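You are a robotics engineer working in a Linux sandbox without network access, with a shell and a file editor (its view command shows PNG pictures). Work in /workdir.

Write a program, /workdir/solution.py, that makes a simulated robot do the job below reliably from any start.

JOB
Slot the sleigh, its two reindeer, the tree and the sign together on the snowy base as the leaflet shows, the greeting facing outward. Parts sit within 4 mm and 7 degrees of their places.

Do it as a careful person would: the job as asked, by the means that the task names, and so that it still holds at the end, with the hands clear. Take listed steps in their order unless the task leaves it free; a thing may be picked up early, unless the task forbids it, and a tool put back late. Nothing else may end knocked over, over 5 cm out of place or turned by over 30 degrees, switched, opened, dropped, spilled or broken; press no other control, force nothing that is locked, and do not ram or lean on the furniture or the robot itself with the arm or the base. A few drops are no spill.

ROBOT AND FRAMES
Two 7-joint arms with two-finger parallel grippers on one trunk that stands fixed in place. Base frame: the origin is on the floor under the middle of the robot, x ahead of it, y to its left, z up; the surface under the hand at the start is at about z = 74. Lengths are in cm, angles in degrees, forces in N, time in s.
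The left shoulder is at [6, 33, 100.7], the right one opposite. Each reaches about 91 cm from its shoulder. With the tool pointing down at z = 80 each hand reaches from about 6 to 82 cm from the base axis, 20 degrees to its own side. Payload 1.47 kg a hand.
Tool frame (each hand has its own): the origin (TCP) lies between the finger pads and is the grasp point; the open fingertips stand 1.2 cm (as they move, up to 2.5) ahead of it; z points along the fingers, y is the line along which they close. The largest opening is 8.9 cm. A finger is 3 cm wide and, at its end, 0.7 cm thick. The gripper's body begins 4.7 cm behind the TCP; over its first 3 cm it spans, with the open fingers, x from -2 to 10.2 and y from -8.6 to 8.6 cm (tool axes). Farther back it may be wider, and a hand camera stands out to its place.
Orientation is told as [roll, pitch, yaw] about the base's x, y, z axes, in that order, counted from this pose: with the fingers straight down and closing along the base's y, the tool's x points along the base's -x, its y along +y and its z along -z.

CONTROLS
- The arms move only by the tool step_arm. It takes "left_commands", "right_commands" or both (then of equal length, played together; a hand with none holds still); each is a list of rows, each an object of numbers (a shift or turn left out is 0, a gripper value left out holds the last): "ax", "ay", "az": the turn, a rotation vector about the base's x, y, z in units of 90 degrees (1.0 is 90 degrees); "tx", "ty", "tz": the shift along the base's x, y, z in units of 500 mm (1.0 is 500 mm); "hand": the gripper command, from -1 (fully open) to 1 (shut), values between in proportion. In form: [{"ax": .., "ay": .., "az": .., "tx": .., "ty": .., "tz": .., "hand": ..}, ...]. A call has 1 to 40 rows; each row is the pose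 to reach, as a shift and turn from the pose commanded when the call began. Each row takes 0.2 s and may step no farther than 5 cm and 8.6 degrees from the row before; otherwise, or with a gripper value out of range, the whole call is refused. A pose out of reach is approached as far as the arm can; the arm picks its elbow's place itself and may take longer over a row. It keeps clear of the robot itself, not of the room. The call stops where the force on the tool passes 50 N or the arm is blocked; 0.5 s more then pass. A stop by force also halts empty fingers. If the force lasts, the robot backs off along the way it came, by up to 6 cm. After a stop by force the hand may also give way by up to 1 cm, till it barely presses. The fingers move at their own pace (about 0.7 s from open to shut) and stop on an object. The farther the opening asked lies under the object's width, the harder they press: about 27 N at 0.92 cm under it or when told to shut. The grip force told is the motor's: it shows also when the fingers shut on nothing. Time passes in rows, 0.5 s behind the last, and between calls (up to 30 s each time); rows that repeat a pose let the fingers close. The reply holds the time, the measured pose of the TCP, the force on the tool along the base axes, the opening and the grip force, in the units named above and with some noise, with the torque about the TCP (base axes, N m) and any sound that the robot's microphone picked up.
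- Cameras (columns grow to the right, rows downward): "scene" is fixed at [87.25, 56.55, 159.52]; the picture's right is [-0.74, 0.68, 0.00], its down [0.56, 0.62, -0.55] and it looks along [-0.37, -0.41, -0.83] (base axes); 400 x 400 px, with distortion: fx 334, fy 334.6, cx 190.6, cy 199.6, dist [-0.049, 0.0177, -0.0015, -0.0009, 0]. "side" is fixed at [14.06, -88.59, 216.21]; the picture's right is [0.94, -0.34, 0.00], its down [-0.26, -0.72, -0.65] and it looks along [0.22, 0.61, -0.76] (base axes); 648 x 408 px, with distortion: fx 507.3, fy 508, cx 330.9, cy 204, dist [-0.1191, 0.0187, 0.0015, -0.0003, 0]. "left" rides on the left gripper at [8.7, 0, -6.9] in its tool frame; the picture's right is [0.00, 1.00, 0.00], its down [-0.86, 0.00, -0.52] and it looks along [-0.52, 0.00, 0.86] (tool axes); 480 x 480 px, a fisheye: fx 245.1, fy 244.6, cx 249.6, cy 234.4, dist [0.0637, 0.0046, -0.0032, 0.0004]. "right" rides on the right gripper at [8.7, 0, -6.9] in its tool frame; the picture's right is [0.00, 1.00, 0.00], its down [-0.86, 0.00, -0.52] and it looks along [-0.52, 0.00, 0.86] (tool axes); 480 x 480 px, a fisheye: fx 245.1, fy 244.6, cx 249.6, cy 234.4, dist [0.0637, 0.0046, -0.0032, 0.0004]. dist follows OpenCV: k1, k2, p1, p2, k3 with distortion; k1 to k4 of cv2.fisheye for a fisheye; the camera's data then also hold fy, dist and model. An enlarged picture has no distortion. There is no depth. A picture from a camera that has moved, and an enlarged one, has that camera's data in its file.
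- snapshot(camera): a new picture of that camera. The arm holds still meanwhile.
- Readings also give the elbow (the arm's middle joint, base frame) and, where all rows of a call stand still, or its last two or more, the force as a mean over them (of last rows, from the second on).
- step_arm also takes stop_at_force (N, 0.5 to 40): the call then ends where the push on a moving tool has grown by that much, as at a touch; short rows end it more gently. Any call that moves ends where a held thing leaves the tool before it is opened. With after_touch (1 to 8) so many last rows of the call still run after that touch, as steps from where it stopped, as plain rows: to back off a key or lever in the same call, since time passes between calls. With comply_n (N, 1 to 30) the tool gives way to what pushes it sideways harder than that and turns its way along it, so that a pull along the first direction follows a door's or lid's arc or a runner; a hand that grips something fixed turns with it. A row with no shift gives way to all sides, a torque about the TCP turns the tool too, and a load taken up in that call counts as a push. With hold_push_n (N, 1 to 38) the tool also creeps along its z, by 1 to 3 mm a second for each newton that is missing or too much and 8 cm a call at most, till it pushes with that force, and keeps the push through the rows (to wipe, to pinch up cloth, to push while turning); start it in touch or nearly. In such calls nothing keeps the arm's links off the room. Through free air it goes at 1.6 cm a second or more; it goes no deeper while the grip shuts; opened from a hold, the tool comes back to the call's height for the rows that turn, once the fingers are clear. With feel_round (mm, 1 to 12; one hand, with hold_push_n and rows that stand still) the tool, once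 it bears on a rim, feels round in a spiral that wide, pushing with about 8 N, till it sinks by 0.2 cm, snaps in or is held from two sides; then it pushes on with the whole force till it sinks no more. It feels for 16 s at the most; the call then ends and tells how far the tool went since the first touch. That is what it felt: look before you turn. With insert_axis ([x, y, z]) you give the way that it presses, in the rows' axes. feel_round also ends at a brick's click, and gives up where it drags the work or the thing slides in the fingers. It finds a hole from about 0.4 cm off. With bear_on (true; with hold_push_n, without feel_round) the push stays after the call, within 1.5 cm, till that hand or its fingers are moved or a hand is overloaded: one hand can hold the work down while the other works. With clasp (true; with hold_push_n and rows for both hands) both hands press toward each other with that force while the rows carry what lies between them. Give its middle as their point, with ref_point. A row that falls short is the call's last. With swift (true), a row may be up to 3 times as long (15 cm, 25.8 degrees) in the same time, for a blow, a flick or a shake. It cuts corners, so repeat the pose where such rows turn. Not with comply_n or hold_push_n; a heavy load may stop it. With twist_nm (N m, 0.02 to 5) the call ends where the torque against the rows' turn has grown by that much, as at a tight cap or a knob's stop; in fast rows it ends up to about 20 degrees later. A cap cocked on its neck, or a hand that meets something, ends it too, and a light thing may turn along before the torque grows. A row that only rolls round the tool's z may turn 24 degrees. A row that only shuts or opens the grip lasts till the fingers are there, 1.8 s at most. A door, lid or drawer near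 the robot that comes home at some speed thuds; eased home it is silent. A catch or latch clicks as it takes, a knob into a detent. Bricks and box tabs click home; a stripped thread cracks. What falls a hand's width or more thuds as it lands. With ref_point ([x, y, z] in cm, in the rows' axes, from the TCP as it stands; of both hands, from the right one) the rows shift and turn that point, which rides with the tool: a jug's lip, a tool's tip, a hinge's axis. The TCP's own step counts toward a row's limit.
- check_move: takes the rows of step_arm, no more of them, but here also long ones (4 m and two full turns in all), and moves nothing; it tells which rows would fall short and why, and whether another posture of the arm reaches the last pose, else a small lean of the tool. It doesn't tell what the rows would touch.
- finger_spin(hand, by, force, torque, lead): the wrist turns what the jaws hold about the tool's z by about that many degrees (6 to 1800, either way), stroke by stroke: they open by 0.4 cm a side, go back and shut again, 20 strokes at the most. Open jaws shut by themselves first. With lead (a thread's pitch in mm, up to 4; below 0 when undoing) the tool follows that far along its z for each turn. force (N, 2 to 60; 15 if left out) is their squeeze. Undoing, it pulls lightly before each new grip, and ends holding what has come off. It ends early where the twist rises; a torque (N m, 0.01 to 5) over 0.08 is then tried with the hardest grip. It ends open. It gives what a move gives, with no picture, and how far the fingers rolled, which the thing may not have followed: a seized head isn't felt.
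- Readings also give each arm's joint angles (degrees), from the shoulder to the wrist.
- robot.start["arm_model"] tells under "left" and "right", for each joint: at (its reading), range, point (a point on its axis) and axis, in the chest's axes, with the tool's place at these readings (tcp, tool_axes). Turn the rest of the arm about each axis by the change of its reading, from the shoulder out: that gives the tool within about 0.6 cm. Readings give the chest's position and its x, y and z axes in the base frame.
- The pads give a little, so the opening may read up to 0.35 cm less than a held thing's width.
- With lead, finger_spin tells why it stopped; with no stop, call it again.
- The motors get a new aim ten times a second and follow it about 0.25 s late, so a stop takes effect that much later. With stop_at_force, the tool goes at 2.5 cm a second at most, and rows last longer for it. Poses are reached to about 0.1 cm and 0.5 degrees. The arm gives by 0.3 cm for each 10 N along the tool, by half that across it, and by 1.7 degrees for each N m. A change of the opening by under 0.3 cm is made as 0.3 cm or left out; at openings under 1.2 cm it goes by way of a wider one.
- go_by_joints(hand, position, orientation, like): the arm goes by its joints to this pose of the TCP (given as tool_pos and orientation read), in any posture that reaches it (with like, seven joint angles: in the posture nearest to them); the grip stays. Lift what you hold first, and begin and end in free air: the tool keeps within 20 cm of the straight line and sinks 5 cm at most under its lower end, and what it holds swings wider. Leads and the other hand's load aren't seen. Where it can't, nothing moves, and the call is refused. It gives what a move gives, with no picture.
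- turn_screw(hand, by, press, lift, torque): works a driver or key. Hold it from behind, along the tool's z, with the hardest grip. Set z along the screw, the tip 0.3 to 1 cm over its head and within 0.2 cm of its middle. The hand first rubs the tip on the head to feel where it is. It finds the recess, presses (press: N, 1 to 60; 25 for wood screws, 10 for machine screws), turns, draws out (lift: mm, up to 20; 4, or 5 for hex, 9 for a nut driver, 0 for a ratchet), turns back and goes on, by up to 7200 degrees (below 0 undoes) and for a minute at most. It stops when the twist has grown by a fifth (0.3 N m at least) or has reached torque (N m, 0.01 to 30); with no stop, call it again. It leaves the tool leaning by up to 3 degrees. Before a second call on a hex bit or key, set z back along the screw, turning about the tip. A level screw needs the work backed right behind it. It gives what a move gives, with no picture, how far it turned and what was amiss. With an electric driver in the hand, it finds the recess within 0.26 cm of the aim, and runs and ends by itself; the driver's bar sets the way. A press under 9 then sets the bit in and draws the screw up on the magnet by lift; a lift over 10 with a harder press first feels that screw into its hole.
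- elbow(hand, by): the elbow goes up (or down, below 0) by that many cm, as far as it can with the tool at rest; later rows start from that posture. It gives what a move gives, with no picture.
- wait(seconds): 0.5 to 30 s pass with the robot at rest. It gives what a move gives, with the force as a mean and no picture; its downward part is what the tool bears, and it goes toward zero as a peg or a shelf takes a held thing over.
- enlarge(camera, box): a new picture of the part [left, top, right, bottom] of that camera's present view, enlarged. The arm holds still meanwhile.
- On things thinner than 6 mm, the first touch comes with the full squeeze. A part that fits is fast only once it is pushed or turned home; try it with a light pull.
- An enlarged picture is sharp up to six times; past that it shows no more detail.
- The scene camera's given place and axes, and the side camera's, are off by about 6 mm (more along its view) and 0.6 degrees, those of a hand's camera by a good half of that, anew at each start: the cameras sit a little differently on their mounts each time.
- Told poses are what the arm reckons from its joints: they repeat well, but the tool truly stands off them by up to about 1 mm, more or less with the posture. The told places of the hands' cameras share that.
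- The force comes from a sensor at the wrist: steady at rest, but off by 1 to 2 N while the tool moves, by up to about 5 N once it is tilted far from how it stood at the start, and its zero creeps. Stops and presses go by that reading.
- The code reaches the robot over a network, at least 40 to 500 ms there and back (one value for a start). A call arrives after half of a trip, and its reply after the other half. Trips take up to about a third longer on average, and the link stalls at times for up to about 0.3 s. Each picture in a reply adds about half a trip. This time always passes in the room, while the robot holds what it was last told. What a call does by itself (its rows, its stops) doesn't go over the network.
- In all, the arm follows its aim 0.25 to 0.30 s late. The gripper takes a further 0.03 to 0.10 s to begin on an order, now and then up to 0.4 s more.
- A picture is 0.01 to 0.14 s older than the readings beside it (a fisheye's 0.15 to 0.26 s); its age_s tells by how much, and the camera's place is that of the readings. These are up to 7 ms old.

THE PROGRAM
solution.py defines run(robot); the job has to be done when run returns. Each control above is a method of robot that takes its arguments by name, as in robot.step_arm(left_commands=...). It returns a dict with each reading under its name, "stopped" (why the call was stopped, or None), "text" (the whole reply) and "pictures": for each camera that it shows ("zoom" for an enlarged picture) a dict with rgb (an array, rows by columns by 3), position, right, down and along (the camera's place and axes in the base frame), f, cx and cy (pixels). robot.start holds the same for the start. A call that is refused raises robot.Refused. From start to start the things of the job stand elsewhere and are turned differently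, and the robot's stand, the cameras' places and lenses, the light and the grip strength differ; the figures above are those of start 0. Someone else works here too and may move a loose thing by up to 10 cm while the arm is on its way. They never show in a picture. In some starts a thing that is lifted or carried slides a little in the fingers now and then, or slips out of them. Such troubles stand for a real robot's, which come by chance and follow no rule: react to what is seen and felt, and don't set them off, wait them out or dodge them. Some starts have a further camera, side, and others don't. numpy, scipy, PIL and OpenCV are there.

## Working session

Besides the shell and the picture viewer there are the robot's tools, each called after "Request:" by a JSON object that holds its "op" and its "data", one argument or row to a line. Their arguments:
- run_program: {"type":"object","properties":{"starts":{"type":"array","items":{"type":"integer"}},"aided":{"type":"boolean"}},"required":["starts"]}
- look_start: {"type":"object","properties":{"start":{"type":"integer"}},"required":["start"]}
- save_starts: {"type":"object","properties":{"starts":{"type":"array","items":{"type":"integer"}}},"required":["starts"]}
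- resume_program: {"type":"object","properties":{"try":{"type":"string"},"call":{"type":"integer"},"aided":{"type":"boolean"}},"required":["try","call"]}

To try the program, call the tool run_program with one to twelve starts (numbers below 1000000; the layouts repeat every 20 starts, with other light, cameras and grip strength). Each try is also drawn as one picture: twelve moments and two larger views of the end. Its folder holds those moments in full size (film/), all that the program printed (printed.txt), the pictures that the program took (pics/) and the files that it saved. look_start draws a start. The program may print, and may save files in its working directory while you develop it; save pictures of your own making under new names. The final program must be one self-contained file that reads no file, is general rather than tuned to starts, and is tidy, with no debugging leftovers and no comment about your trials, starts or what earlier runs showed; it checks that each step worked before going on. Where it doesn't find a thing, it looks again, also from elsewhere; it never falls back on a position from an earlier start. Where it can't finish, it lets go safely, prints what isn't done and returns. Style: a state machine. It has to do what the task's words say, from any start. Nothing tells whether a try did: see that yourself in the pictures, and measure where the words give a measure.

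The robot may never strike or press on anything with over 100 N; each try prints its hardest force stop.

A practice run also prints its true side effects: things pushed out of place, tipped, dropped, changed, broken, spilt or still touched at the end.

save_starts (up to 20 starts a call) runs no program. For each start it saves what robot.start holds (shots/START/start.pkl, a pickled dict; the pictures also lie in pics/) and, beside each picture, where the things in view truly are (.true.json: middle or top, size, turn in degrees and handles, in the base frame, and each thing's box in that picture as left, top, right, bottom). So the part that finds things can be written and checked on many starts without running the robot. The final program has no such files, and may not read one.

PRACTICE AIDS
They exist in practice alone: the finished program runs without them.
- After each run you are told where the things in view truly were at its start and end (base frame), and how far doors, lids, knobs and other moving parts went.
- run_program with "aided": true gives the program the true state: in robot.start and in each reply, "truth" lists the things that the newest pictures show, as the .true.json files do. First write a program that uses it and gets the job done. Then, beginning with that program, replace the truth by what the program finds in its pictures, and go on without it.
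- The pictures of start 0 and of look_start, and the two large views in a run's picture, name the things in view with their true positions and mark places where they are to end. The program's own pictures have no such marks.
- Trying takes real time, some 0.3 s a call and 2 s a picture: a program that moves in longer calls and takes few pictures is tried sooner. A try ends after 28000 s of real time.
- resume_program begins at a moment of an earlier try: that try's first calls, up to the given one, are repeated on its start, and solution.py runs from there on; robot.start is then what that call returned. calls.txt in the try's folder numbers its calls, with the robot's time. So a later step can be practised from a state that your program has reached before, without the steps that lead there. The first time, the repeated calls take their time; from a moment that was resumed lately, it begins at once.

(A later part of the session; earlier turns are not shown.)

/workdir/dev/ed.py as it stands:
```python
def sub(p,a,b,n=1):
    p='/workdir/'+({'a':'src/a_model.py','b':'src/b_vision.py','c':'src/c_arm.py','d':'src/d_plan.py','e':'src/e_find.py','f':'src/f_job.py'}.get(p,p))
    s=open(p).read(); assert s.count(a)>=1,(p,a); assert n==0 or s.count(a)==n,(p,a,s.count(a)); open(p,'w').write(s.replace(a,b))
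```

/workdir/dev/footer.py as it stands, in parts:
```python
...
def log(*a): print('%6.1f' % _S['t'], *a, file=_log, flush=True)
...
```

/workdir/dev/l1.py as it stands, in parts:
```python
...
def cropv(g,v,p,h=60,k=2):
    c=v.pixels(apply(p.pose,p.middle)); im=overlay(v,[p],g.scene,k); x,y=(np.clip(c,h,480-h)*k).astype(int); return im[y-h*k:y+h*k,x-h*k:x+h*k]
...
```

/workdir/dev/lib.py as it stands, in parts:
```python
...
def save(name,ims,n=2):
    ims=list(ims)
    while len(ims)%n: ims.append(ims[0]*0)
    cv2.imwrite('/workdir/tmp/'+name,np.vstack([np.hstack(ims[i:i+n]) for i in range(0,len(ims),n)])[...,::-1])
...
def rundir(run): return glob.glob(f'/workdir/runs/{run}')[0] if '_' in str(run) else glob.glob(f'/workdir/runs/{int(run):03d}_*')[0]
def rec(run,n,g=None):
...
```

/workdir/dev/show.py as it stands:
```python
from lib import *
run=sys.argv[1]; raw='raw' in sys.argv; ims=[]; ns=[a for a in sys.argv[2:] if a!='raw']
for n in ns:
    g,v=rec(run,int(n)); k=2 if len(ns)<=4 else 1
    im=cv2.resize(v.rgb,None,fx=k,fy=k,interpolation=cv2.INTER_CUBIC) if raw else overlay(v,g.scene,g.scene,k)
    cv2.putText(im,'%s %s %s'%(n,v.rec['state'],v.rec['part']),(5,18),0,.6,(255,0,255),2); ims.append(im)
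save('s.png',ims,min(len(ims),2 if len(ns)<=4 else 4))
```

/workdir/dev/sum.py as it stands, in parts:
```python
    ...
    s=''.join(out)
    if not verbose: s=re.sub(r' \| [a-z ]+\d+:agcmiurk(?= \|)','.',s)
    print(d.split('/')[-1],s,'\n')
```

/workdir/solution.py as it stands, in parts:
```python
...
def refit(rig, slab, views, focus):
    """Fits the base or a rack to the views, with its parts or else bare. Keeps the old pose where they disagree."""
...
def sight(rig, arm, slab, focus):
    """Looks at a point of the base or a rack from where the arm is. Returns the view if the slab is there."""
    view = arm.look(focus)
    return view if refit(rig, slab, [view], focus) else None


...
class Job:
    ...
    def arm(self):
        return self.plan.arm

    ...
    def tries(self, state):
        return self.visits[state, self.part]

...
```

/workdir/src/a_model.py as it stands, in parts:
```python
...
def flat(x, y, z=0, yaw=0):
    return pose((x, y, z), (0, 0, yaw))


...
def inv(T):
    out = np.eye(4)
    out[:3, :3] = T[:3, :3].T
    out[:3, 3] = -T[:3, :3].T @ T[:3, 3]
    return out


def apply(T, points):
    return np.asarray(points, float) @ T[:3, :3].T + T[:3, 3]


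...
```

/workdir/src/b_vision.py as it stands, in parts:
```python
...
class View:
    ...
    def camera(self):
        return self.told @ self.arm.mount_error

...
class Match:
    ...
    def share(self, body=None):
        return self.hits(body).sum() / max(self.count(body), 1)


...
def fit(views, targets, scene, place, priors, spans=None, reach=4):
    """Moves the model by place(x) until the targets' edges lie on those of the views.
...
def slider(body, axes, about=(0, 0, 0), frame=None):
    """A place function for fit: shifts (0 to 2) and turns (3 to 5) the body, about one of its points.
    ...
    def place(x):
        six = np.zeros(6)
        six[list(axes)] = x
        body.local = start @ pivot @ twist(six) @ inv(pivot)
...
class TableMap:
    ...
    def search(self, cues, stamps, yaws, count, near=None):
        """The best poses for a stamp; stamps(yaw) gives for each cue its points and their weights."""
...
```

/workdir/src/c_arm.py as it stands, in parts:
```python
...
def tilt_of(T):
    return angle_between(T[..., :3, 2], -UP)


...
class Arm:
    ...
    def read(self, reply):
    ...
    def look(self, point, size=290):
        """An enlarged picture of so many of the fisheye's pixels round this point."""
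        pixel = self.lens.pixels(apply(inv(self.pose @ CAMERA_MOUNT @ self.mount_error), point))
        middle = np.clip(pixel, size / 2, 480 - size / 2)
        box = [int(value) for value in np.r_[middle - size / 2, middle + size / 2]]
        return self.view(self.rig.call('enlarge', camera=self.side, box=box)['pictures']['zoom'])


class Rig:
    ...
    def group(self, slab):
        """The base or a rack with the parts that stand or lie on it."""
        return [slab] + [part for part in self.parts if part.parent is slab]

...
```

```bash
cd /workdir; export PYTHONDONTWRITEBYTECODE=1; python dev/sum.py 025 | sed -e 's/([^)]*s[01]\.[0-9]*)//g' -e 's/<TROUBLE the [a-z ]* slipped out>/DROP/g' -e 's/agcmiurk/OK/g' -e 's/agc meet  hand_over cmiurk/RELAY/g' | fold -w 230
```

```text
025_start45  | : stretch  survey  calibrate  calibrate . | wall1:agcDROP seek {[59.69 1.86 75.74] slope 0 on base}{right w 5.10 relay tilt 0}RELAY | beare2:agcDROP seek {[55.36 35.12 75.47] slope 0 on left rack} tow  seek {[55.09 
33.65 75.47] slope 0 on left rack} tow  seek {[54.83 32.21 75.46] slope 0 on left rack}{left w 6.60 relay tilt 19}RELAY. | seat4:agcDROP seek {[ 57.6 -18.53 74.99] slope 13 on None}{right w 4.60 relay tilt 13} tow  seek {[ 59.47 -
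19.92 74.15] slope 0 on None}{right w 5.60 direct tilt 0}agcmiuFiuFiuiuFiurk.... | leg9:agcDROP seek {[ 59.44 -17.99 74.15] slope 0 on None}{right w 3.04 relay tilt 0}RELAY.. | body12:agcDROP seek {[ 82.02 -46.7 74.15] slope 0 on 
None} seek {[ 82.16 -46.71 74.15] slope 0 on None} tow  seek {[ 81.35 -45.44 74.15] slope 0 on None} tow  seek {[ 80.88 -43.98 74.15] slope 0 on None} tow  seek {[ 79.77 -40.67 74.15] slope 0 on None}{right w 3.18 relay tilt 0}agc
 meet  put_down  seek {[39.35 4.54 74.15] slope 0 on None}{right w 2.43 relay tilt 0}RELAY | antle13:agcDROP seek [wall 0.31 -0.08 -0.10 -0.9 0.4 0.2 s0.95]{[ 60.92 -36.71 76.27] slope 0 on right rack} | wall0: seek {[48.97 -5.6 7
9.81] slope 90 on base} | antle13: seek {[ 60.93 -36.73 76.25] slope 0 on right rack}{right w 5.10 relay tilt 0}RELAY | antle14:agcDROP seek {[54.33 13.25 84.05] slope 82 on base}{left w 0.30 direct tilt 7}agiurk | short15:agcDROP
 seek {[65.31 35.05 79.85] slope 73 on left rack}{left w 0.30 direct tilt 16}agcmiuFiurk | tall 16:agcDROP seek {[64.42 24.94 80.27] slope 88 on left rack}{left w 0.30 direct tilt 1}agcmiuFiurk | star17:a seek {[56.05 27.33 77.1 ]
 slope 89 on left rack}{left w 0.30 direct tilt 13}agcDROP seek {[60.14 14.91 74.15] slope 0 on None} seek {[60.15 14.93 74.15] slope 0 on None}{left w 3.81 relay tilt 0}RELAY | sign18:agcDROP seek {[57.62 35.44 76.65] slope 89 on
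 left rack}{left w 0.30 direct tilt 0}agc read miurk | : inspect  restore  finish  

025_start46  | : stretch  survey  calibrate  calibrate  | wall0: draw_rack agcmcmccmcccccmiurk | wall1: draw_rack  draw_base  | wall0: lift cmccccccccccm give_up  recover  put_down .. | leg8:OK | leg9:OK | leg10:OK. | body12: draw
_rack OK | antle13:agcDROP seek {[51.28 -8.89 76.24] slope 89 on None}{right w 0.30 relay tilt 20}agc meet  hand_over  back_away  meet  hand_over  back_away  put_down  seek  give_up  recover  | antle14:agcDROP seek {[59.46 -1.51 7
4.15] slope 0 on None} seek {[59.51 -1.6 74.15] slope 0 on None}{left w 5.10 relay tilt 0}RELAY | short15:agcDROP seek {[65.34 48.9 80.01] slope 80 on left rack}{left w 0.30 direct tilt 10}OK | tall 16:agcDROP seek {[69.82 20.54 8
0.63] slope 89 on base}{left w 0.30 direct tilt 0}agcmiuFiurk | star17:agcDROP seek {[64.9 20.47 75.05] slope 30 on None}{left w 3.83 relay tilt 30} draw_base  | wall1:urk | star17: seek {[64.87 20.62 74.15] slope 0 on None}{left 
w 3.83 relay tilt 0}RELAY | sign18:agcDROP seek [antle 0.04 -0.08 0.17 -2.2 3.8 -0.9 s0.29][antle -0.35 -0.27 0.21 0.2 -4.5 -1.4 s0.51]{[48.93 5.95 75.45] slope 24 on base} | antle14: seek {[34.48 -1.28 84.05] slope 85 on base}{le
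ft w 0.30 direct tilt 4}agiurk | sign18: seek {[48.98 5.73 75.74] slope 0 on base} tow  seek {[49.1 8.2 75.34] slope 89 on None}{left w 0.30 relay tilt 0}agc meet  hand_over c read c read miurk | : inspect  restore  restore  resto
re  finish  

025_start48  | : stretch  survey  calibrate  calibrate . | wall1: draw_base  | wall0:u lift cmiurk | wall1:agcmiuFiurk. | beare3:agcDROP seek {[51.88 14.52 74.15] slope 0 on None}{right w 6.60 relay tilt 0} tow  seek {[53.75 13.94
 74.15] slope 0 on None}{right w 6.60 relay tilt 0}RELAY | seat4:agcDROP seek {[48.91 -9.6 75.08] slope 19 on None}{left w 4.60 relay tilt 23} tow  seek {[49.27 -9.94 75.05] slope 18 on None}{left w 5.60 direct tilt 18}agcmiuFiurk
. | dashb6:agcDROP seek {[59.61 29.32 77.32] slope 89 on left rack}{left w 0.30 relay tilt 36}agc meet  hand_over  back_away  meet  hand_over DROP seek {[57.09 10.1 74.15] slope 0 on None}{left w 6.60 relay tilt 0} tow  seek {[57.
8 12.24 74.15] slope 0 on None}{left w 6.60 relay tilt 0}RELAY | leg7:agcmiuFiurk... | body11:agcDROP seek {[ 48.83 -14.12 74.15] slope 0 on None} seek {[ 48.85 -14.08 74.15] slope 0 on None}{left w 2.43 relay tilt 0}RELAY. | antl
e13:agcDROP seek {[34.41 4.94 77.78] slope 74 on base} tow  postpone . | short15:agcDROP seek {[58.98 -9.95 75.73] slope 0 on base}{right w 6.37 relay tilt 0} tow  seek {[ 55.99 -11.89 75.18] slope 13 on None}{left w 6.37 relay ti
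lt 13}RELAY | tall 16:agcmiuFiurk. | sign18:agcDROP seek {[56.28 20.03 75.43] slope 17 on None}{left w 2.90 relay tilt 7} tow  seek {[56.51 19.13 75.3 ] slope 20 on None}{left w 2.90 relay tilt 15}agc meet  hand_over c read miurk 
| antle13: seek [antle -0.02 -0.22 0.17 -3.7 0.4 -1.6 s0.36][antle 0.16 -0.32 0.24 0.1 1.5 -2.0 s0.44]{[28.96 3.33 84.07] slope 83 on base} | antle14: seek {[34.37 4.95 77.68] slope 70 on base} tow  postpone  | antle13: seek {[28.
95 3.36 84.07] slope 83 on base}{right w 0.30 direct tilt 6}OK | antle14: seek {[34.33 4.92 77.69] slope 68 on base} tow  postpone  seek {[34.32 4.9 77.69] slope 68 on base} tow  postpone  give_up  recover  | : inspect  restore  f
inish  

025_start50  | : stretch  survey  calibrate  calibrate .. | beare2:agcDROP seek {[55.79 13.4 78.85] slope 90 on base}.. | backr5:agcmiuFiurk | dashb6:agcDROP seek {[50.63 28.07 74.15] slope 0 on None}{left w 6.60 relay tilt 0}agc 
meet  hand_over cmiuFiuiuFiurk | leg7:OK | leg8:OK | leg9:OK | leg10:OK.. | antle13:agcDROP seek {[43.92 -0.53 77.43] slope 72 on base}{right w 0.30 direct tilt 35}OK | antle14:agcDROP seek {[63.79 -5.62 76.18] slope 89 on None}{r
ight w 0.30 relay tilt 19}agc meet  hand_over  back_away  meet  hand_over  back_away  put_down  seek {[ 37.79 -15.25 76.16] slope 89 on None}{left w 0.30 relay tilt 19}agc meet  hand_over  back_away  meet  hand_over  back_away  pu
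t_down  seek [wall 0.03 0.22 0.15 0.4 0.1 -0.9 s0.91][wall -0.07 0.21 0.18 0.2 0.2 -0.8 s0.87][backr -0.31 -0.11 0.10 -0.4 -0.7 0.6 s0.85]{[41.78 25.05 76.22] slope 89 on None} | backr5: seek {[58.43 14.9 81.99] slope 90 on base} 
| antle14: seek {[41.8 25.07 76.28] slope 89 on None}{right w 0.30 relay tilt 21}RELAY | short15:agcDROP seek {[68.75 40.38 76.28] slope 0 on left rack}{left w 6.37 relay tilt 0} draw_base  | dashb6:u{side 0.52}rk[body 0.26 0.01 0
.13 -0.4 3.7 0.4 s0.89] | short15: seek {[68.76 40.39 76.26] slope 0 on left rack}{left w 6.37 relay tilt 0}RELAY | tall 16:agcDROP seek {[61.35 12.73 80.63] slope 89 on base}{left w 0.30 direct tilt 0}agcmiuFiurk. | sign18:agcDRO
P seek {[48.33 10.88 75.02] slope 36 on None} tow  seek {[43.97 16.58 74.15] slope 0 on None}{left w 2.90 relay tilt 0}agc meet  hand_over  back_away  meet  put_down  seek {[50.45 24.98 74.15] slope 0 on None}{left w 2.90 relay ti
lt 0}agc meet  hand_over c read miurk | : inspect [body 0.22 -0.03 0.04 0.1 3.7 0.3 s0.88][body 0.23 -0.05 0.03 -0.6 3.8 0.0 s0.86][antle -0.03 -0.47 -0.12 6.0 0.2 -0.3 s0.92][antle -0.04 -0.45 -0.10 6.3 -0.4 0.3 s0.90] | antle13:
 seek {[ 35.09 -11.3 83.98] slope 82 on base}{right w 0.30 direct tilt 7}agcmiuFiuFiuFiuF lift cmiuFiuFiuFiuF lift cmiuFiuFiurk[antle 0.02 -0.05 -0.00 3.5 -1.0 0.0 s0.13][antle -0.41 0.10 -0.62 2.7 -5.9 0.3 s0.24][leg -0.07 -0.19 
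-0.25 1.4 -1.2 -0.0 s0.27][leg -0.15 -0.21 0.68 2.2 -3.4 -0.8 s0.38][body 0.02 -0.02 0.23 -0.7 2.9 -0.3 s0.19][body -0.15 -0.14 0.69 -0.6 -0.3 -0.7 s0.18] | leg8: seek {[34.07 -4.63 77.8 ] slope 69 on base}{left w 0.30 direct tilt
 20}ag<TROUBLE stopped in row 4 (left hand): the force on th> recover  seek {[31.7 -6.16 76.22] slope 13 on base}{left w 3.04 relay tilt 6}agc meet  hand_over  back_away  meet  hand_over  back_away  put_down  seek {[48.56 22.37 75
.25] slope 25 on None}{left w 3.04 relay tilt 25}ag<TROUBLE the fingers did not close on the leg> recover  seek {[48.05 21.86 75.56] slope 52 on None} seek {[48.03 21.85 75.62] slope 52 on None} seek {[48.01 21.86 75.66] slope 52 
on None} seek {[48.04 21.85 75.6 ] slope 52 on None} seek {[48.07 21.85 75.57] slope 52 on None} seek {[48.06 21.84 75.58] slope 52 on None} seek {[48.06 21.84 75.6 ] slope 52 on None} seek {[48.05 21.85 75.59] slope 52 on None} s
eek {[48.06 21.85 75.58] slope 52 on None} seek {[48.07 21.85 75.58] slope 52 on None} seek {[48.06 21.84 75.57] slope 52 on None} seek {[48.05 21.84 75.6 ] slope 52 on None} seek {[48.04 21.84 75.6 ] slope 52 on None} seek {[48.0
5 21.84 75.6 ] slope 52 on None} give_up  recover  | antle14: seek  give_up  recover  | : inspect  restore  finish  
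```

```bash
cd /workdir; export PYTHONDONTWRITEBYTECODE=1; grep -n "slabs\|mounts" runs/025_start46/log.txt | head -5 | cut -c1-200; awk '/GRIP/{n++} n==1' runs/025_start46/log.txt | grep -v "  left \|  right \|TRUE" | head -40 | cut -c1-170
```

```text
30:  12.2 slabs [array([  65.47,    5.61,   75.6 , -161.63]), array([ 69.67,  43.59,  75.3 , -78.03]), array([ 67.05, -22.9 ,  75.3 , -71.51])] 29.75
46:  42.4 mounts [array([0., 0., 0., 0., 0., 0.]), array([ 0.05, -0.13,  0.19, -0.  ,  0.19, -0.12])]
47:  42.4 slabs [array([  65.31,    5.96,   75.6 , -162.  ]), array([ 69.67,  43.59,  75.3 , -78.03]), array([ 67.05, -22.9 ,  75.3 , -71.51])] 29.75
63:  73.2 mounts [array([-0.07, -0.17,  0.61,  0.02, -0.12, -0.  ]), array([ 0.05, -0.13,  0.19, -0.  ,  0.19, -0.12])]
64:  73.2 slabs [array([  65.25,    6.03,   75.6 , -161.83]), array([ 69.67,  43.59,  75.3 , -78.03]), array([ 67.05, -22.9 ,  75.3 , -71.51])] 29.75
 104.0 GRIP ('wall', 0) #43
 114.4 CARRY ('wall', 0) #47
 119.4    fit refit [16] base x [ 0.07 -0.03 -0.1  -0.03] sp [0.03 0.01 0.02 0.03] share 0.99 403 sup [0.71 1.   0.99 1.  ]
 119.4    fit side_view [17] base x [ 0.06 -0.03  0.12  0.04  0.16 -0.16] sp [0.07 0.05 0.02 0.06 0.08 0.03] share 1.00 529 sup [1. 1. 1. 1. 1. 1.]
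 119.4    fit fit_slip [17] wall x [-0.25  0.03  0.16] sp [0.   0.   0.04] share 0.96 1090 sup [0.96 0.97 0.94]
 119.4 AIM ('wall', 0) #50
 122.5    fit refit [18] base x [ 0.06 -0.03  0.05 -0.09] sp [0.04 0.01 0.01 0.05] share 0.93 247 sup [0.33 0.96 0.92 0.9 ]
 122.5    fit refit [18] base x [ 0.06 -0.03  0.05 -0.09] sp [0.04 0.01 0.01 0.05] share 0.92 247 sup [0.33 0.95 0.91 0.9 ]
 122.5    fit refit [18] base x [ 0.06 -0.03  0.05 -0.09] sp [0.04 0.01 0.01 0.05] share 0.93 247 sup [0.33 0.96 0.92 0.9 ]
 122.5    fit refit [18] base x [ 0.06 -0.03  0.05 -0.09] sp [0.04 0.01 0.01 0.05] share 0.92 247 sup [0.33 0.95 0.91 0.9 ]
 122.5 CARRY ('wall', 0) #52
 125.3    fit refit [19] base x [ 0.05 -0.01 -0.01 -0.04] sp [0.03 0.01 0.02 0.03] share 0.98 403 sup [0.71 0.99 0.99 0.99]
 125.3    fit side_view [20] base x [ 0.08 -0.03  0.11  0.06  0.18 -0.13] sp [0.07 0.05 0.02 0.06 0.08 0.03] share 1.00 533 sup [1. 1. 1. 1. 1. 1.]
 125.3    fit fit_slip [20] wall x [-0.04  0.02 -0.02] sp [0.   0.   0.04] share 0.95 1087 sup [0.95 0.96 0.95]
 125.3 AIM ('wall', 0) #55
 128.4    fit refit [21] base x [ 0.   -0.02  0.09 -0.04] sp [0.04 0.01 0.01 0.05] share 0.92 248 sup [0.29 0.96 0.91 0.9 ]
 128.4    fit refit [21] base x [ 0.   -0.02  0.09 -0.04] sp [0.04 0.01 0.01 0.05] share 0.92 248 sup [0.29 0.96 0.91 0.9 ]
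 128.4    fit refit [21] base x [ 0.   -0.02  0.09 -0.04] sp [0.04 0.01 0.01 0.05] share 0.92 248 sup [0.29 0.96 0.91 0.9 ]
 128.4    fit refit [21] base x [ 0.   -0.02  0.09 -0.04] sp [0.04 0.01 0.01 0.05] share 0.92 248 sup [0.29 0.96 0.91 0.9 ]
 128.4 CARRY ('wall', 0) #57
 131.2    fit refit [22] base x [-0.02 -0.02  0.    0.01] sp [0.03 0.01 0.02 0.03] share 0.95 419 sup [0.25 1.   0.86 0.89]
 131.2    fit refit [22] base x [-0.02 -0.02  0.    0.01] sp [0.03 0.01 0.02 0.03] share 0.95 418 sup [0.3  1.   0.87 0.9 ]
 131.2    fit refit [22] base x [-0.02 -0.02  0.    0.01] sp [0.03 0.01 0.02 0.03] share 0.95 419 sup [0.25 1.   0.86 0.89]
 131.2    fit refit [22] base x [-0.02 -0.02  0.    0.01] sp [0.03 0.01 0.02 0.03] share 0.95 418 sup [0.3  1.   0.87 0.9 ]
 133.2    fit search [23] base x [-0.04 -0.08  0.01] sp [0.02 0.01 0.05] share 0.85 532 sup [0.84 0.86 0.95]
 133.2    fit search [23] base x [ 0.04 -0.03 -0.01] sp [0.03 0.01 0.08] share 0.36 540 sup [0.11 0.47 0.52]
 133.2    fit search [23] base x [ 0.07 -0.14  0.  ] sp [0.04 0.01 0.07] share 0.42 560 sup [0.19 0.46 0.44]
 133.2    fit search [23] base x [-0.35 -0.03  0.04] sp [0.05 0.01 0.08] share 0.46 508 sup [0.19 0.51 0.58]
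 133.2 CARRY ('wall', 0) #61
 135.7    fit refit [24] base x [-0.01  0.03 -0.01  0.03] sp [0.01 0.01 0.01 0.03] share 1.00 437 sup [1.   0.99 1.   0.98]
 135.7    fit side_view [25] base x [ 0.02  0.01  0.11 -0.02  0.1  -0.17] sp [0.07 0.05 0.02 0.06 0.08 0.03] share 1.00 532 sup [1. 1. 1. 1. 1. 1.]
 135.7    fit fit_slip [25] wall x [ 0.12 -0.05  0.12] sp [0.   0.   0.04] share 0.96 1061 sup [0.96 0.97 0.95]
 135.7 AIM ('wall', 0) #64
 138.7    fit refit [26] base x [ 0.18 -0.02 -0.01 -0.11] sp [0.04 0.01 0.01 0.05] share 0.93 252 sup [0.31 0.96 0.92 0.91]
 138.7    fit refit [26] base x [ 0.18 -0.02 -0.01 -0.11] sp [0.04 0.01 0.01 0.05] share 0.93 252 sup [0.31 0.96 0.92 0.91]
 138.7    fit refit [26] base x [ 0.18 -0.02 -0.01 -0.11] sp [0.04 0.01 0.01 0.05] share 0.93 252 sup [0.31 0.96 0.92 0.91]
 138.7    fit refit [26] base x [ 0.18 -0.02 -0.01 -0.11] sp [0.04 0.01 0.01 0.05] share 0.93 252 sup [0.31 0.96 0.92 0.91]
 138.7 CARRY ('wall', 0) #66
 141.6    fit refit [27] base x [ 0.1  -0.02 -0.08 -0.02] sp [0.03 0.01 0.02 0.03] share 0.91 440 sup [0.21 0.99 0.77 0.88]
 141.6    fit refit [27] base x [ 0.1  -0.02 -0.08 -0.02] sp [0.03 0.01 0.02 0.03] share 0.91 440 sup [0.21 0.99 0.77 0.88]
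```

```bash
cd /workdir/dev; export PYTHONDONTWRITEBYTECODE=1; python show.py 025_start46 18 22
```

```text
(no output)
```

View /workdir/tmp/s.png

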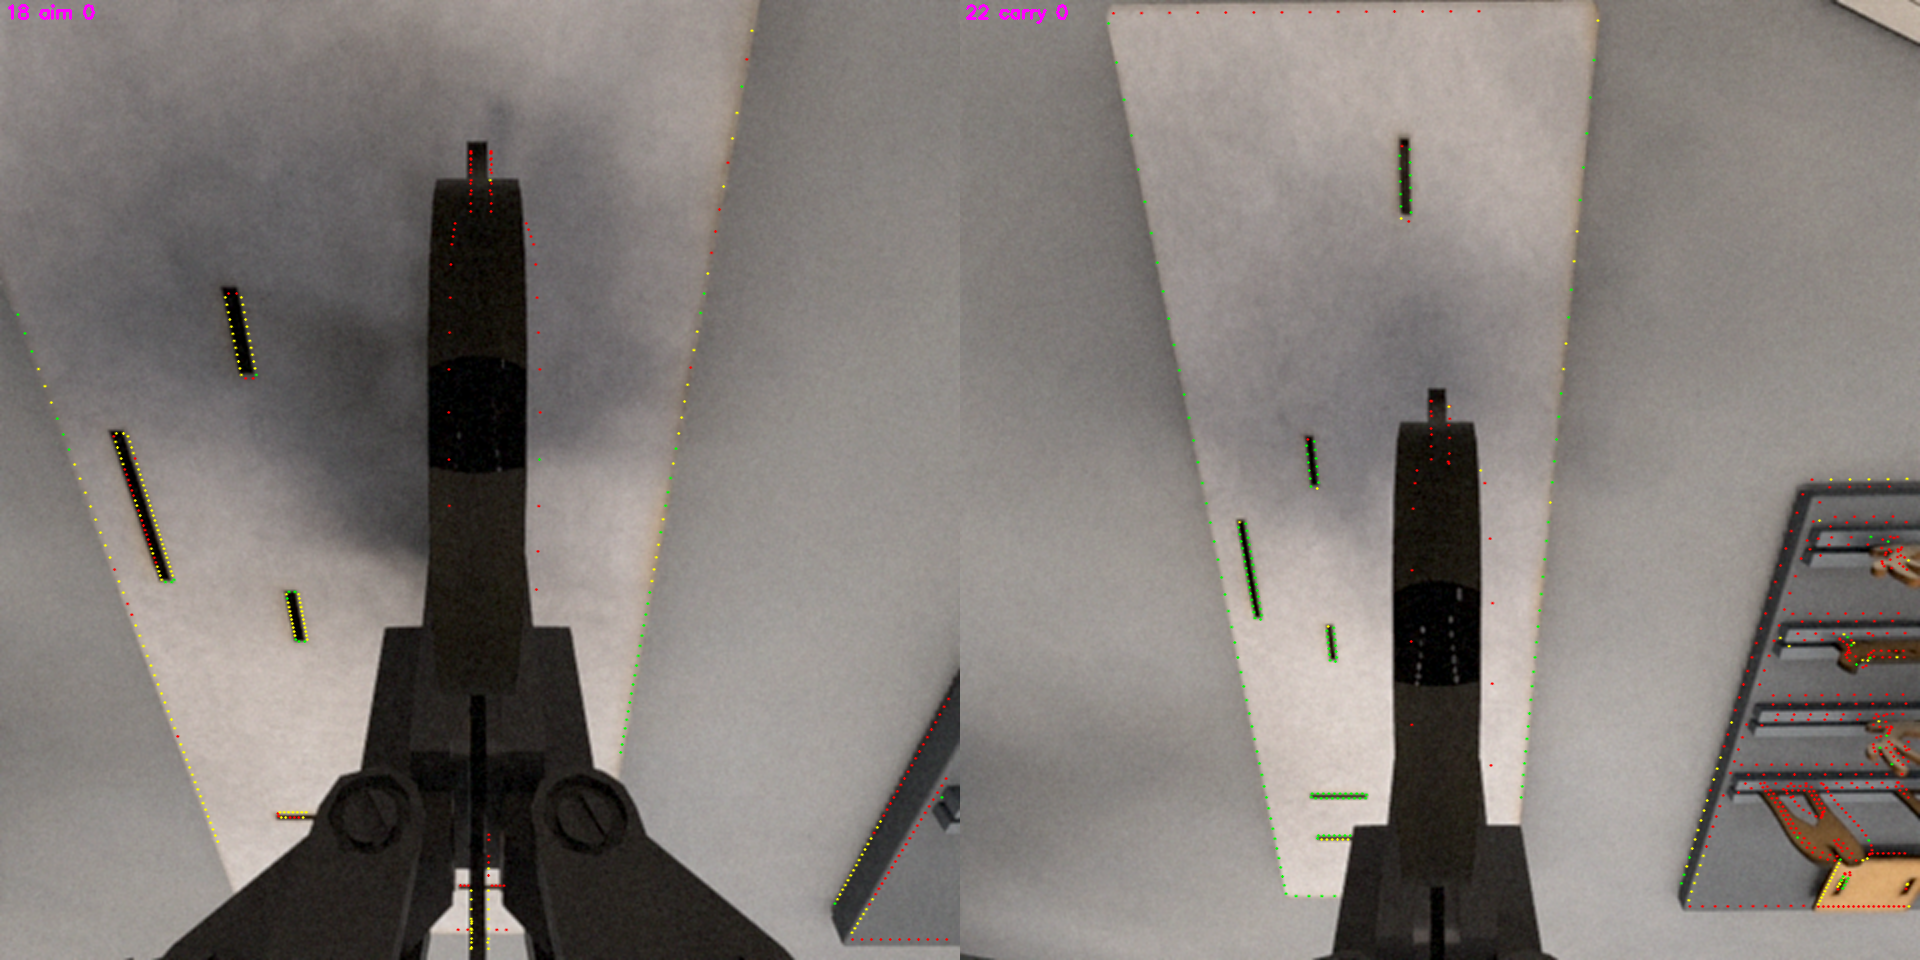

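```bash
cd /workdir/dev; export PYTHONDONTWRITEBYTECODE=1; sed -n 31,64p ../runs/025_start46/log.txt | grep "fit" | cut -c1-250; cat > c1.py <<'E'
from l1 import *
run='025_start46'
for n in (16,18,19,22,24,26):
    g,v=rec(run,n); b=g.base; b.local=flat(65.3,6.0,75.6,-161.85); f=apply(inv(b.pose),v.camera[:3,3]); f[2]=0
    m=fit([v],[b],g.scene,slider(b,range(6),(-2.5,0,0)),(1,1,.4,1,1,3),(1,1,0,0,0,1),6)
    print(n,m.x,m.spread,'%.2f'%m.share(),m.support,'cam',f,'tilt %.1f'%tilt_of(g.arms['left'].pose),v.rec['pic'].get('age_s'),v.rec['pic']['f'],v.rec['pic']['cx'],v.rec['pic']['cy'])
E
python c1.py
```

```text
  26.7    fit calibrate [3] base x [-0.07 -0.35  0.27  0.19 -0.03 -0.51] sp [0.01 0.01 0.01 0.12 0.07 0.04] share 1.00 494 sup [1. 1. 1. 1. 1. 1.]
  30.4    fit calibrate [4] base x [ 0.1  -0.1   0.28  0.   -0.11 -0.01] sp [0.01 0.01 0.01 0.12 0.08 0.04] share 1.00 544 sup [1. 1. 1. 1. 1. 1.]
  34.5    fit calibrate [5] base x [ 0.05 -0.01  0.2  -0.3  -0.18 -0.07] sp [0.02 0.01 0.01 0.14 0.06 0.03] share 0.99 580 sup [0.82 1.   0.97 0.97 0.97 0.99]
  38.4    fit calibrate [6] base x [ 0.15  0.1   0.16 -0.59 -0.26  0.02] sp [0.01 0.01 0.01 0.16 0.08 0.03] share 1.00 565 sup [1.   1.   1.   0.99 0.99 0.99]
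  42.4    fit calibrate [7] base x [-0.07  0.07  0.21 -0.29 -0.14 -0.02] sp [0.01 0.   0.01 0.13 0.07 0.03] share 1.00 488 sup [1. 1. 1. 1. 1. 1.]
  42.4    fit calibrate [3, 4, 5, 6, 7] base x [-0.02 -0.01 -0.02 -0.03  0.05 -0.05  0.01  0.    0.    0.07] sp [0.01 0.01 0.01 0.02 0.03 0.06 0.   0.01 0.   0.06] share 1.00 2685 sup [1.   0.99 0.98 0.99 1.   1.   0.98 1.   0.99 1.  ]
  57.8    fit calibrate [8] base x [-0.12 -0.21  0.61 -0.23 -0.    0.22] sp [0.01 0.   0.02 0.12 0.06 0.03] share 1.00 543 sup [1.   1.   1.   0.99 1.   0.99]
  61.5    fit calibrate [9] base x [ 0.09  0.    0.65 -0.29 -0.29 -0.09] sp [0.01 0.01 0.01 0.12 0.08 0.04] share 1.00 574 sup [1. 1. 1. 1. 1. 1.]
  65.4    fit calibrate [10] base x [-0.04  0.31  0.62  0.23 -0.33  0.11] sp [0.01 0.01 0.01 0.12 0.06 0.03] share 1.00 571 sup [1.   0.99 1.   1.   1.   0.99]
  69.4    fit calibrate [11] base x [ 0.42 -0.21  0.51 -0.09 -0.17 -0.03] sp [0.01 0.01 0.02 0.19 0.09 0.04] share 1.00 489 sup [1. 1. 1. 1. 1. 1.]
  73.2    fit calibrate [12] base x [-0.13 -0.02  0.61 -0.4  -0.04  0.05] sp [0.01 0.01 0.02 0.21 0.08 0.04] share 1.00 450 sup [1. 1. 1. 1. 1. 1.]
  73.2    fit calibrate [8, 9, 10, 11, 12] base x [-0.02 -0.01 -0.   -0.01  0.05 -0.04  0.01  0.   -0.    0.06] sp [0.01 0.01 0.01 0.02 0.03 0.05 0.   0.   0.   0.06] share 1.00 2640 sup [1.   1.   1.   1.   1.   0.99 1.   1.   1.   1.  ]
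16 [ 0.052 -0.075 -0.107 -0.153 -0.221  0.034] [0.027 0.009 0.025 0.318 0.089 0.037] 0.99 [0.739 1.    0.993 0.999 0.992 0.999] cam [-11.235   2.409   0.   ] tilt 0.2 0.172 292.4 238.9 341.2
18 [ 0.007 -0.116 -0.067 -0.053 -0.425  0.099] [0.021 0.008 0.011 0.152 0.064 0.054] 0.98 [1.    0.953 0.973 0.957 0.987 0.902] cam [-11.387   2.36    0.   ] tilt 0.2 0.157 325.6 236.9 232.4
19 [ 0.069 -0.077 -0.105 -0.149 -0.262  0.007] [0.028 0.009 0.025 0.318 0.089 0.037] 0.99 [0.741 1.    0.994 1.    0.992 0.999] cam [-11.399   2.396   0.   ] tilt 0.2 0.161 293.9 239.0 337.6
22 [ 0.06  -0.094 -0.105 -0.116 -0.249  0.012] [0.027 0.009 0.025 0.32  0.089 0.036] 0.99 [0.798 1.    0.994 1.    0.993 0.999] cam [-11.328   2.321   0.   ] tilt 0.2 0.174 293.2 236.9 339.6
24 [-0.033 -0.071 -0.033  0.07  -0.334  0.041] [0.013 0.008 0.018 0.238 0.089 0.035] 1.00 [1.    0.993 0.999 0.998 0.998 0.981] cam [-11.454   2.337   0.   ] tilt 0.4 0.183 293.9 241.0 337.7
26 [ 0.01  -0.098 -0.048 -0.044 -0.456  0.113] [0.021 0.008 0.012 0.151 0.066 0.056] 0.97 [0.981 0.955 0.953 0.943 0.929 0.902] cam [-11.407   2.363   0.   ] tilt 0.2 0.181 326.1 238.9 234.5
```

```bash
cd /workdir/dev; export PYTHONDONTWRITEBYTECODE=1 OMP_NUM_THREADS=1; cat > c2.py <<'E'
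from l1 import *
import re
out=[]
for run in sys.argv[1:]:
    L=open(rundir(run)+'/log.txt').read().split('\n'); ns=[]; st=None
    for l in L:
        m=re.match(r'\s*[\d.]+ ([A-Z_]+) ',l)
        if m and m.group(1)!='TRUE': st=m.group(1)
        m=re.search(r'fit refit \[(\d+)\] base',l)
        if m and st=='AIM' and int(m.group(1)) not in ns: ns.append(int(m.group(1)))
    R=[]
    for n in ns[:24]:
        g,v=rec(run,n); b=g.base; p=g.parts[v.rec['part']]; T=b.local; f=p.goal[:3,3]
        m4=fit([v],g.group(b),g.scene,slider(b,(0,1,2,5),f),(1,1,.08,3),(.6,.6,0,1.6)); b.local=T
        m6=fit([v],g.group(b),g.scene,slider(b,range(6),f),(1,1,.08,.2,.2,3),(.6,.6,0,0,0,1.6))
        R.append(np.r_[m6.x[:3]-m4.x[:3],m6.x[3:5],m4.support[:2].min(),m6.support[:2].min(),m4.share(),m6.share(),m4.spread[:2].max(),m6.spread[:2].max()])
    R=np.array(R); print(run,len(R),'dxyz,tilt rms',np.sqrt((R[:,:5]**2).mean(0)),'max',abs(R[:,:5]).max(0),'\n   sup min',R[:,5:7].min(0),'mean',R[:,5:9].mean(0),'spread max',R[:,9:].max(0),flush=True)
E
(python c2.py 025_start46 025_start45 021_start38 > ../tmp/a.txt &); python c2.py 025_start48 025_start50 020_start36 020_start37; sleep 5; cat ../tmp/a.txt
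```

```text
025_start48 20 dxyz,tilt rms [0.01  0.007 0.011 0.144 0.101] max [0.026 0.017 0.023 0.266 0.236] 
   sup min [0.704 0.694] mean [0.886 0.897 0.932 0.936] spread max [0.045 0.043]
025_start50 21 dxyz,tilt rms [0.014 0.005 0.016 0.192 0.19 ] max [0.049 0.016 0.052 0.644 0.565] 
   sup min [0.583 0.644] mean [0.865 0.882 0.903 0.911] spread max [0.024 0.024]
020_start36 19 dxyz,tilt rms [0.008 0.004 0.015 0.093 0.152] max [0.029 0.009 0.057 0.204 0.488] 
   sup min [0.739 0.812] mean [0.926 0.936 0.943 0.949] spread max [0.02 0.02]
020_start37 19 dxyz,tilt rms [0.032 0.006 0.018 0.472 0.159] max [0.132 0.015 0.055 2.014 0.311] 
   sup min [0.333 0.772] mean [0.89  0.929 0.929 0.947] spread max [0.02 0.02]
025_start46 18 dxyz,tilt rms [0.077 0.011 0.027 0.145 0.254] max [0.163 0.024 0.069 0.314 0.41 ] 
   sup min [0.233 0.632] mean [0.758 0.924 0.935 0.95 ] spread max [0.038 0.023]
025_start45 18 dxyz,tilt rms [0.008 0.007 0.011 0.137 0.106] max [0.024 0.021 0.028 0.271 0.233] 
   sup min [0.667 0.697] mean [0.891 0.89  0.934 0.937] spread max [0.019 0.021]
021_start38 20 dxyz,tilt rms [0.006 0.008 0.024 0.129 0.136] max [0.014 0.024 0.085 0.25  0.421] 
   sup min [0.747 0.769] mean [0.922 0.927 0.95  0.953] spread max [0.022 0.023]
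```

```bash
cd /workdir/dev; export PYTHONDONTWRITEBYTECODE=1; python - <<'E'
from ed import sub
sub('e','''        place = slider(slab, (0, 1, 2, 5), apply(inv(slab.pose), focus))
        match = fit(views, targets, rig.scene, place, (1, 1, .08, 3), (span, span, 0, 1 + span))
''','''        place = slider(slab, range(6), apply(inv(slab.pose), focus))
        match = fit(views, targets, rig.scene, place, (1, 1, .08, .2, .2, 3), (span, span, 0, 0, 0, 1 + span))
        place(match.x * [1, 1, 1, 0, 0, 1])
''')
sub('e','''    """Fits the base or a rack to the views, with its parts or else bare. Keeps the old pose where they disagree."""
''','''    """Fits the base or a rack to the views, with its parts or else bare. Keeps the old pose where they disagree.

    A slight tilt is put down to the camera: the slab is laid level again about the focus.
    """
''')
sub('f','''        view = sight(rig, arm, rig.base, apply(rig.base.pose, goal[:3, 3]))
        if view is None:
            return self.carry
''','''        focus = apply(rig.base.pose, goal[:3, 3])
        view = arm.look(focus)
        if not refit(rig, rig.base, [view], focus) and self.tries(self.aim) % 3:
            return self.carry
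''')
sub('f','''                self.sighted = part if np.linalg.norm((part.centre - spot)[:2]) < 10 else None
''','''                well_seen = np.linalg.norm((part.centre - spot)[:2]) < 10 or np.linalg.norm(part.centre - last) < 1
                self.sighted = part if well_seen else None
''')
E
for r in 46 50; do awk '/found.*slope 89.*None/{f=1} /PUT_DOWN/{if(f)exit} f' ../runs/025_start$r/log.txt | sed -e 's/ j \[[^]]*\]//' -e 's/sp \[[^]]*\]//' -e 's/sup \[.*//' | grep -v "CHOOSE\|APPROACH" | head -42 | cut -c1-165; echo; done
```

```text
 573.3    found [51.28 -8.89 76.24] slope 89 up [-0.  0. -1.] on None
 573.3    plan right w 0.30 relay at [-0.64  0.    1.13] z [-0.34 -0.    0.94] y [ 0. -1.  0.] tilt 20
 601.3    right 9  [ 46.91 -10.23  90.27] tilt 20 r-105 w 1.27 F [0.8 0.3 0.2]  
 601.3 GRIP ('antlers', 13) #331
 603.4    right 7  [50.96 -8.31 84.23] tilt 20 r-106 w 1.27 F [1.  0.1 0.3]  
 608.4    right 22 {'stop_at_force': 5} [51.   -8.32 77.34] tilt 20 r-109 w 1.27 F [0.7 0.2 0.1]  
 609.4    right 1  [51.01 -8.33 77.36] tilt 20 r-110 w 0.28 F [0.8 0.  0.5]  
 611.0    right 5  [51.   -8.34 78.92] tilt 20 r-109 w 0.28 F [0.8 0.3 0. ]  
 611.0 CARRY ('antlers', 13) #335
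 611.0 MEET ('antlers', 13) #335
 613.5    right 9  [50.99 -8.33 90.75] tilt 20 r-103 w 0.28 F [0.9 0.2 0.2]  
 613.5    fit fit_load [133] antlers x [ 0.13 -0.03 -0.03 -0.31  0.81 -0.51]  share 0.39 38 
 613.5    fit fit_load [133] antlers x [ 0.02 -0.   -0.02 -0.17  0.29 -0.  ]  share 0.38 40 
 613.5    fit fit_load [133] antlers x [ 0.13 -0.03 -0.03 -0.35  0.77 -0.53]  share 0.39 38 
 613.5    fit fit_load [133] antlers x [ 0.02 -0.   -0.02 -0.16  0.29 -0.  ]  share 0.38 40 
 620.5    right 30  [43.98 -8.01 95.4 ] tilt 55 r14 w 0.28 F [ 1.5  0.6 -0.6]  
 623.0    right 9  [42.   -7.86 95.66] tilt 65 r45 w 0.28 F [ 1.6  0.6 -0.9]  
 624.4    left 4  [ 34.04  50.02 108.38] tilt 0 r58 w 8.87 F [ 0.7 -0.3 -0.3]  
 628.6    left 18  [ 29.97   7.05 104.98] tilt 65 r61 w 2.08 F [ 0.  -0.3  0.4]  
 628.6 HAND_OVER ('antlers', 13) #341
 628.6    fit fit_load [134, 135] antlers x [ 0.08  0.   -0.21 -1.46 -1.26 -1.43]  share 0.50 108 
 628.6    fit fit_load [134, 135] antlers x [ 0.01 -0.02 -0.01 -0.42 -0.45 -0.07]  share 0.55 105 
 628.6    fit fit_load [134, 135] antlers x [ 0.09  0.   -0.21 -1.54 -1.7  -1.27]  share 0.48 108 
 628.6    fit fit_load [134, 135] antlers x [ 0.01 -0.03 -0.01 -0.9  -0.44  0.14]  share 0.60 100 
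 628.6 BACK_AWAY ('antlers', 13) #343
 630.1    left 1  [ 30.01   7.07 104.99] tilt 65 r61 w 2.08 F [0.  0.1 0.1]  
 632.9    left 11  [ 42.     8.99 105.74] tilt 66 r62 w 2.08 F [-0.1 -0.1  0.1]  
 632.9 MEET ('antlers', 13) #345
 638.0    left 22  [ 34.    49.99 100.97] tilt 0 r58 w 2.08 F [ 0.2 -0.3  0. ]  
 639.2    right 3  [42.03 -7.86 94.61] tilt 65 r43 w 0.28 F [ 1.7  0.6 -1. ]  
 639.2    fit fit_load [136] antlers x [ 0.01 -0.02  0.    0.29 -0.01 -0.2 ]  share 0.00 29 
 639.2    fit fit_load [136] antlers x [-0.  0. -0. -0.  0.  0.]  share 0.00 29 
 639.2    fit fit_load [136] antlers x [-0.04 -0.01 -0.02  0.24  0.2   0.48]  share 0.00 22 
 639.2    fit fit_load [136] antlers x [ 0.  0.  0.  0.  0. -0.]  share 0.00 22 
 640.9    right 3  [42.01 -7.87 95.65] tilt 65 r45 w 0.28 F [ 1.7  0.8 -0.8]  
 642.3    left 4  [ 34.03  50.01 108.42] tilt 0 r59 w 2.08 F [ 0.7 -0.1 -0.2]  
 646.5    left 18  [ 30.05   7.05 105.  ] tilt 65 r60 w 2.08 F [ 0.  -0.1  0.3]  
 646.5 HAND_OVER ('antlers', 13) #351
 646.5    fit fit_load [137, 138] antlers x [ 0.13 -0.03 -0.2  -1.07 -1.83 -0.65]  share 0.50 114 
 646.5    fit fit_load [137, 138] antlers x [ 0.02 -0.02 -0.01 -0.61 -0.79  0.23]  share 0.58 112 
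 646.5    fit fit_load [137, 138] antlers x [ 0.12 -0.03 -0.19 -1.52 -1.78 -1.25]  share 0.58 106 
 646.5    fit fit_load [137, 138] antlers x [-0.01  0.01  0.01  0.33  0.1   0.02]  share 0.47 120 

 831.7    found [63.79 -5.62 76.18] slope 89 up [ 0.01 -0.   -1.  ] on None
 831.7    plan right w 0.30 relay at [-0.64  0.    1.13] z [-0.34 -0.    0.94] y [ 0. -1.  0.] tilt 19
 857.7    right 8  [59.24 -5.86 91.29] tilt 19 r-85 w 1.31 F [ 0.2  0.2 -0.4]  
 857.7    TRUE antlers [-15.3  23.8  -8.4] [37.5, 5.0, 84.3] -57.0 90 [82.0, 86.5] model 73.9 78.4
 857.7 GRIP ('antlers', 14) #390
 860.1    right 9  [63.65 -5.02 82.4 ] tilt 19 r-86 w 1.31 F [ 0.2  0.2 -0.8]  
 864.1    right 17 {'stop_at_force': 5} [63.68 -4.98 77.29] tilt 19 r-88 w 1.31 F [ 0.2  0.2 -0.3]  
 865.1    right 1  [63.68 -4.98 77.3 ] tilt 19 r-88 w 0.29 F [0.3 0.2 0. ]  
 866.7    right 5  [63.64 -4.95 78.75] tilt 19 r-87 w 0.29 F [ 0.   0.3 -0.8]  
 866.7 CARRY ('antlers', 14) #394
 866.7    TRUE antlers [-15.2  23.8  -6.9] [37.5, 5.0, 84.3] -57.0 90 [82.0, 86.5] model 75.4 79.9
 866.7 MEET ('antlers', 14) #394
 869.1    right 9  [63.57 -4.98 91.78] tilt 19 r-81 w 0.29 F [ 0.   0.5 -0.6]  
 869.1    fit fit_load [143] antlers x [ 0.21  0.01 -0.05 -0.63  1.21  0.72]  share 0.53 30 
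 869.1    fit fit_load [143] antlers x [ 0.03  0.   -0.02 -0.11  0.42 -0.04]  share 0.56 34 
 869.1    fit fit_load [143] antlers x [ 0.21  0.01 -0.05 -0.63  1.21  0.72]  share 0.53 30 
 869.1    fit fit_load [143] antlers x [ 0.03  0.   -0.02 -0.11  0.42 -0.04]  share 0.56 34 
 876.0    right 30  [45.59 -7.63 96.56] tilt 57 r26 w 0.29 F [-0.1  0.5 -0.3]  
 878.0    right 7  [42.04 -8.08 96.7 ] tilt 65 r47 w 0.29 F [-0.4  0.2 -0.5]  
 879.4    left 4  [ 34.01  50.03 106.66] tilt 0 r58 w 8.88 F [-0.3 -0.3 -0.1]  
 885.6    left 28  [ 30.5   13.18 106.55] tilt 56 r-85 w 2.08 F [0.3 0.2 2.9]  
 887.8    left 8  [ 30.02   7.21 106.01] tilt 65 r-116 w 2.08 F [0.6 0.5 3.1]  
 887.8    TRUE antlers [-12.1  -4.5  12.9] [37.5, 5.0, 84.3] -57.0 90 [82.0, 86.5] model 94.3 100.1
 887.8 HAND_OVER ('antlers', 14) #401
 887.8    fit fit_load [144, 145] antlers x [-0.16 -0.05 -0.37  1.82  1.63 -0.2 ]  share 0.60 163 
 887.8    fit fit_load [144, 145] antlers x [-0.03  0.03 -0.01  0.67  0.33  0.16]  share 0.62 162 
 887.8    fit fit_load [144, 145] antlers x [ 0.14 -0.2  -0.44  1.18  1.07 -0.11]  share 0.54 167 
 887.8    fit fit_load [144, 145] antlers x [-0.01 -0.    0.01 -0.68 -0.18 -0.05]  share 0.51 179 
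 887.8    TRUE antlers [-12.1  -4.5  12.9] [37.5, 5.0, 84.3] -57.0 90 [82.0, 86.5] model 94.3 100.1
 887.8 BACK_AWAY ('antlers', 14) #403
 889.2    left 1  [ 30.02   7.21 106.02] tilt 65 r-116 w 2.08 F [0.6 0.5 3.1]  
 892.0    left 11  [ 41.94   8.99 106.85] tilt 65 r-115 w 2.08 F [0.6 0.4 3. ]  
 892.0 MEET ('antlers', 14) #405
 898.2    left 28  [ 35.07  44.33 105.72] tilt 8 r37 w 2.08 F [-0.2 -0.4  0.5]  
 900.6    left 9  [ 33.99  50.02 100.96] tilt 0 r58 w 2.08 F [-0.2  0.   0. ]  
 901.8    right 3  [42.   -8.16 95.69] tilt 65 r45 w 0.29 F [-0.3  0.6  0.1]  
 901.8    fit fit_load [146] antlers x [-0.01 -0.12 -0.01 -0.77  0.07 -1.14]  share 0.06 64 
 901.8    fit fit_load [146] antlers x [-0.    0.18 -0.01 -0.16  0.03  0.94]  share 0.04 23 
 901.8    fit fit_load [146] antlers x [-0.   -0.01  0.   -0.03  0.   -0.11]  share 0.00 21 
 901.8    fit fit_load [146] antlers x [ 0.   -0.12  0.   -0.92 -0.03 -0.27]  share 0.17 69 
 903.3    right 3  [42.01 -8.17 96.77] tilt 65 r47 w 0.29 F [-0.2  0.4 -0.7]  
 904.5    left 3  [ 33.95  49.97 105.66] tilt 0 r58 w 2.08 F [-0.4 -0.2  0.1]  
```

```bash
cd /workdir/dev; export PYTHONDONTWRITEBYTECODE=1; cat > v2.py <<'E'
# crops round the current part:  v2.py h run:n ...
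from l1 import *
ims=[]; h=int(sys.argv[1])
for a in sys.argv[2:]:
    run,n=a.split(':'); g,v=rec(run,int(n)); p=g.parts[v.rec['part']]
    ims.append(cv2.resize(cropv(g,v,p,h,max(2,240//h)),(480,480)))
save('s.png',ims,min(4,len(ims)))
E
python v2.py 80 025_start46:133 025_start46:134 025_start46:135 025_start50:145
```

```text
(no output)
```

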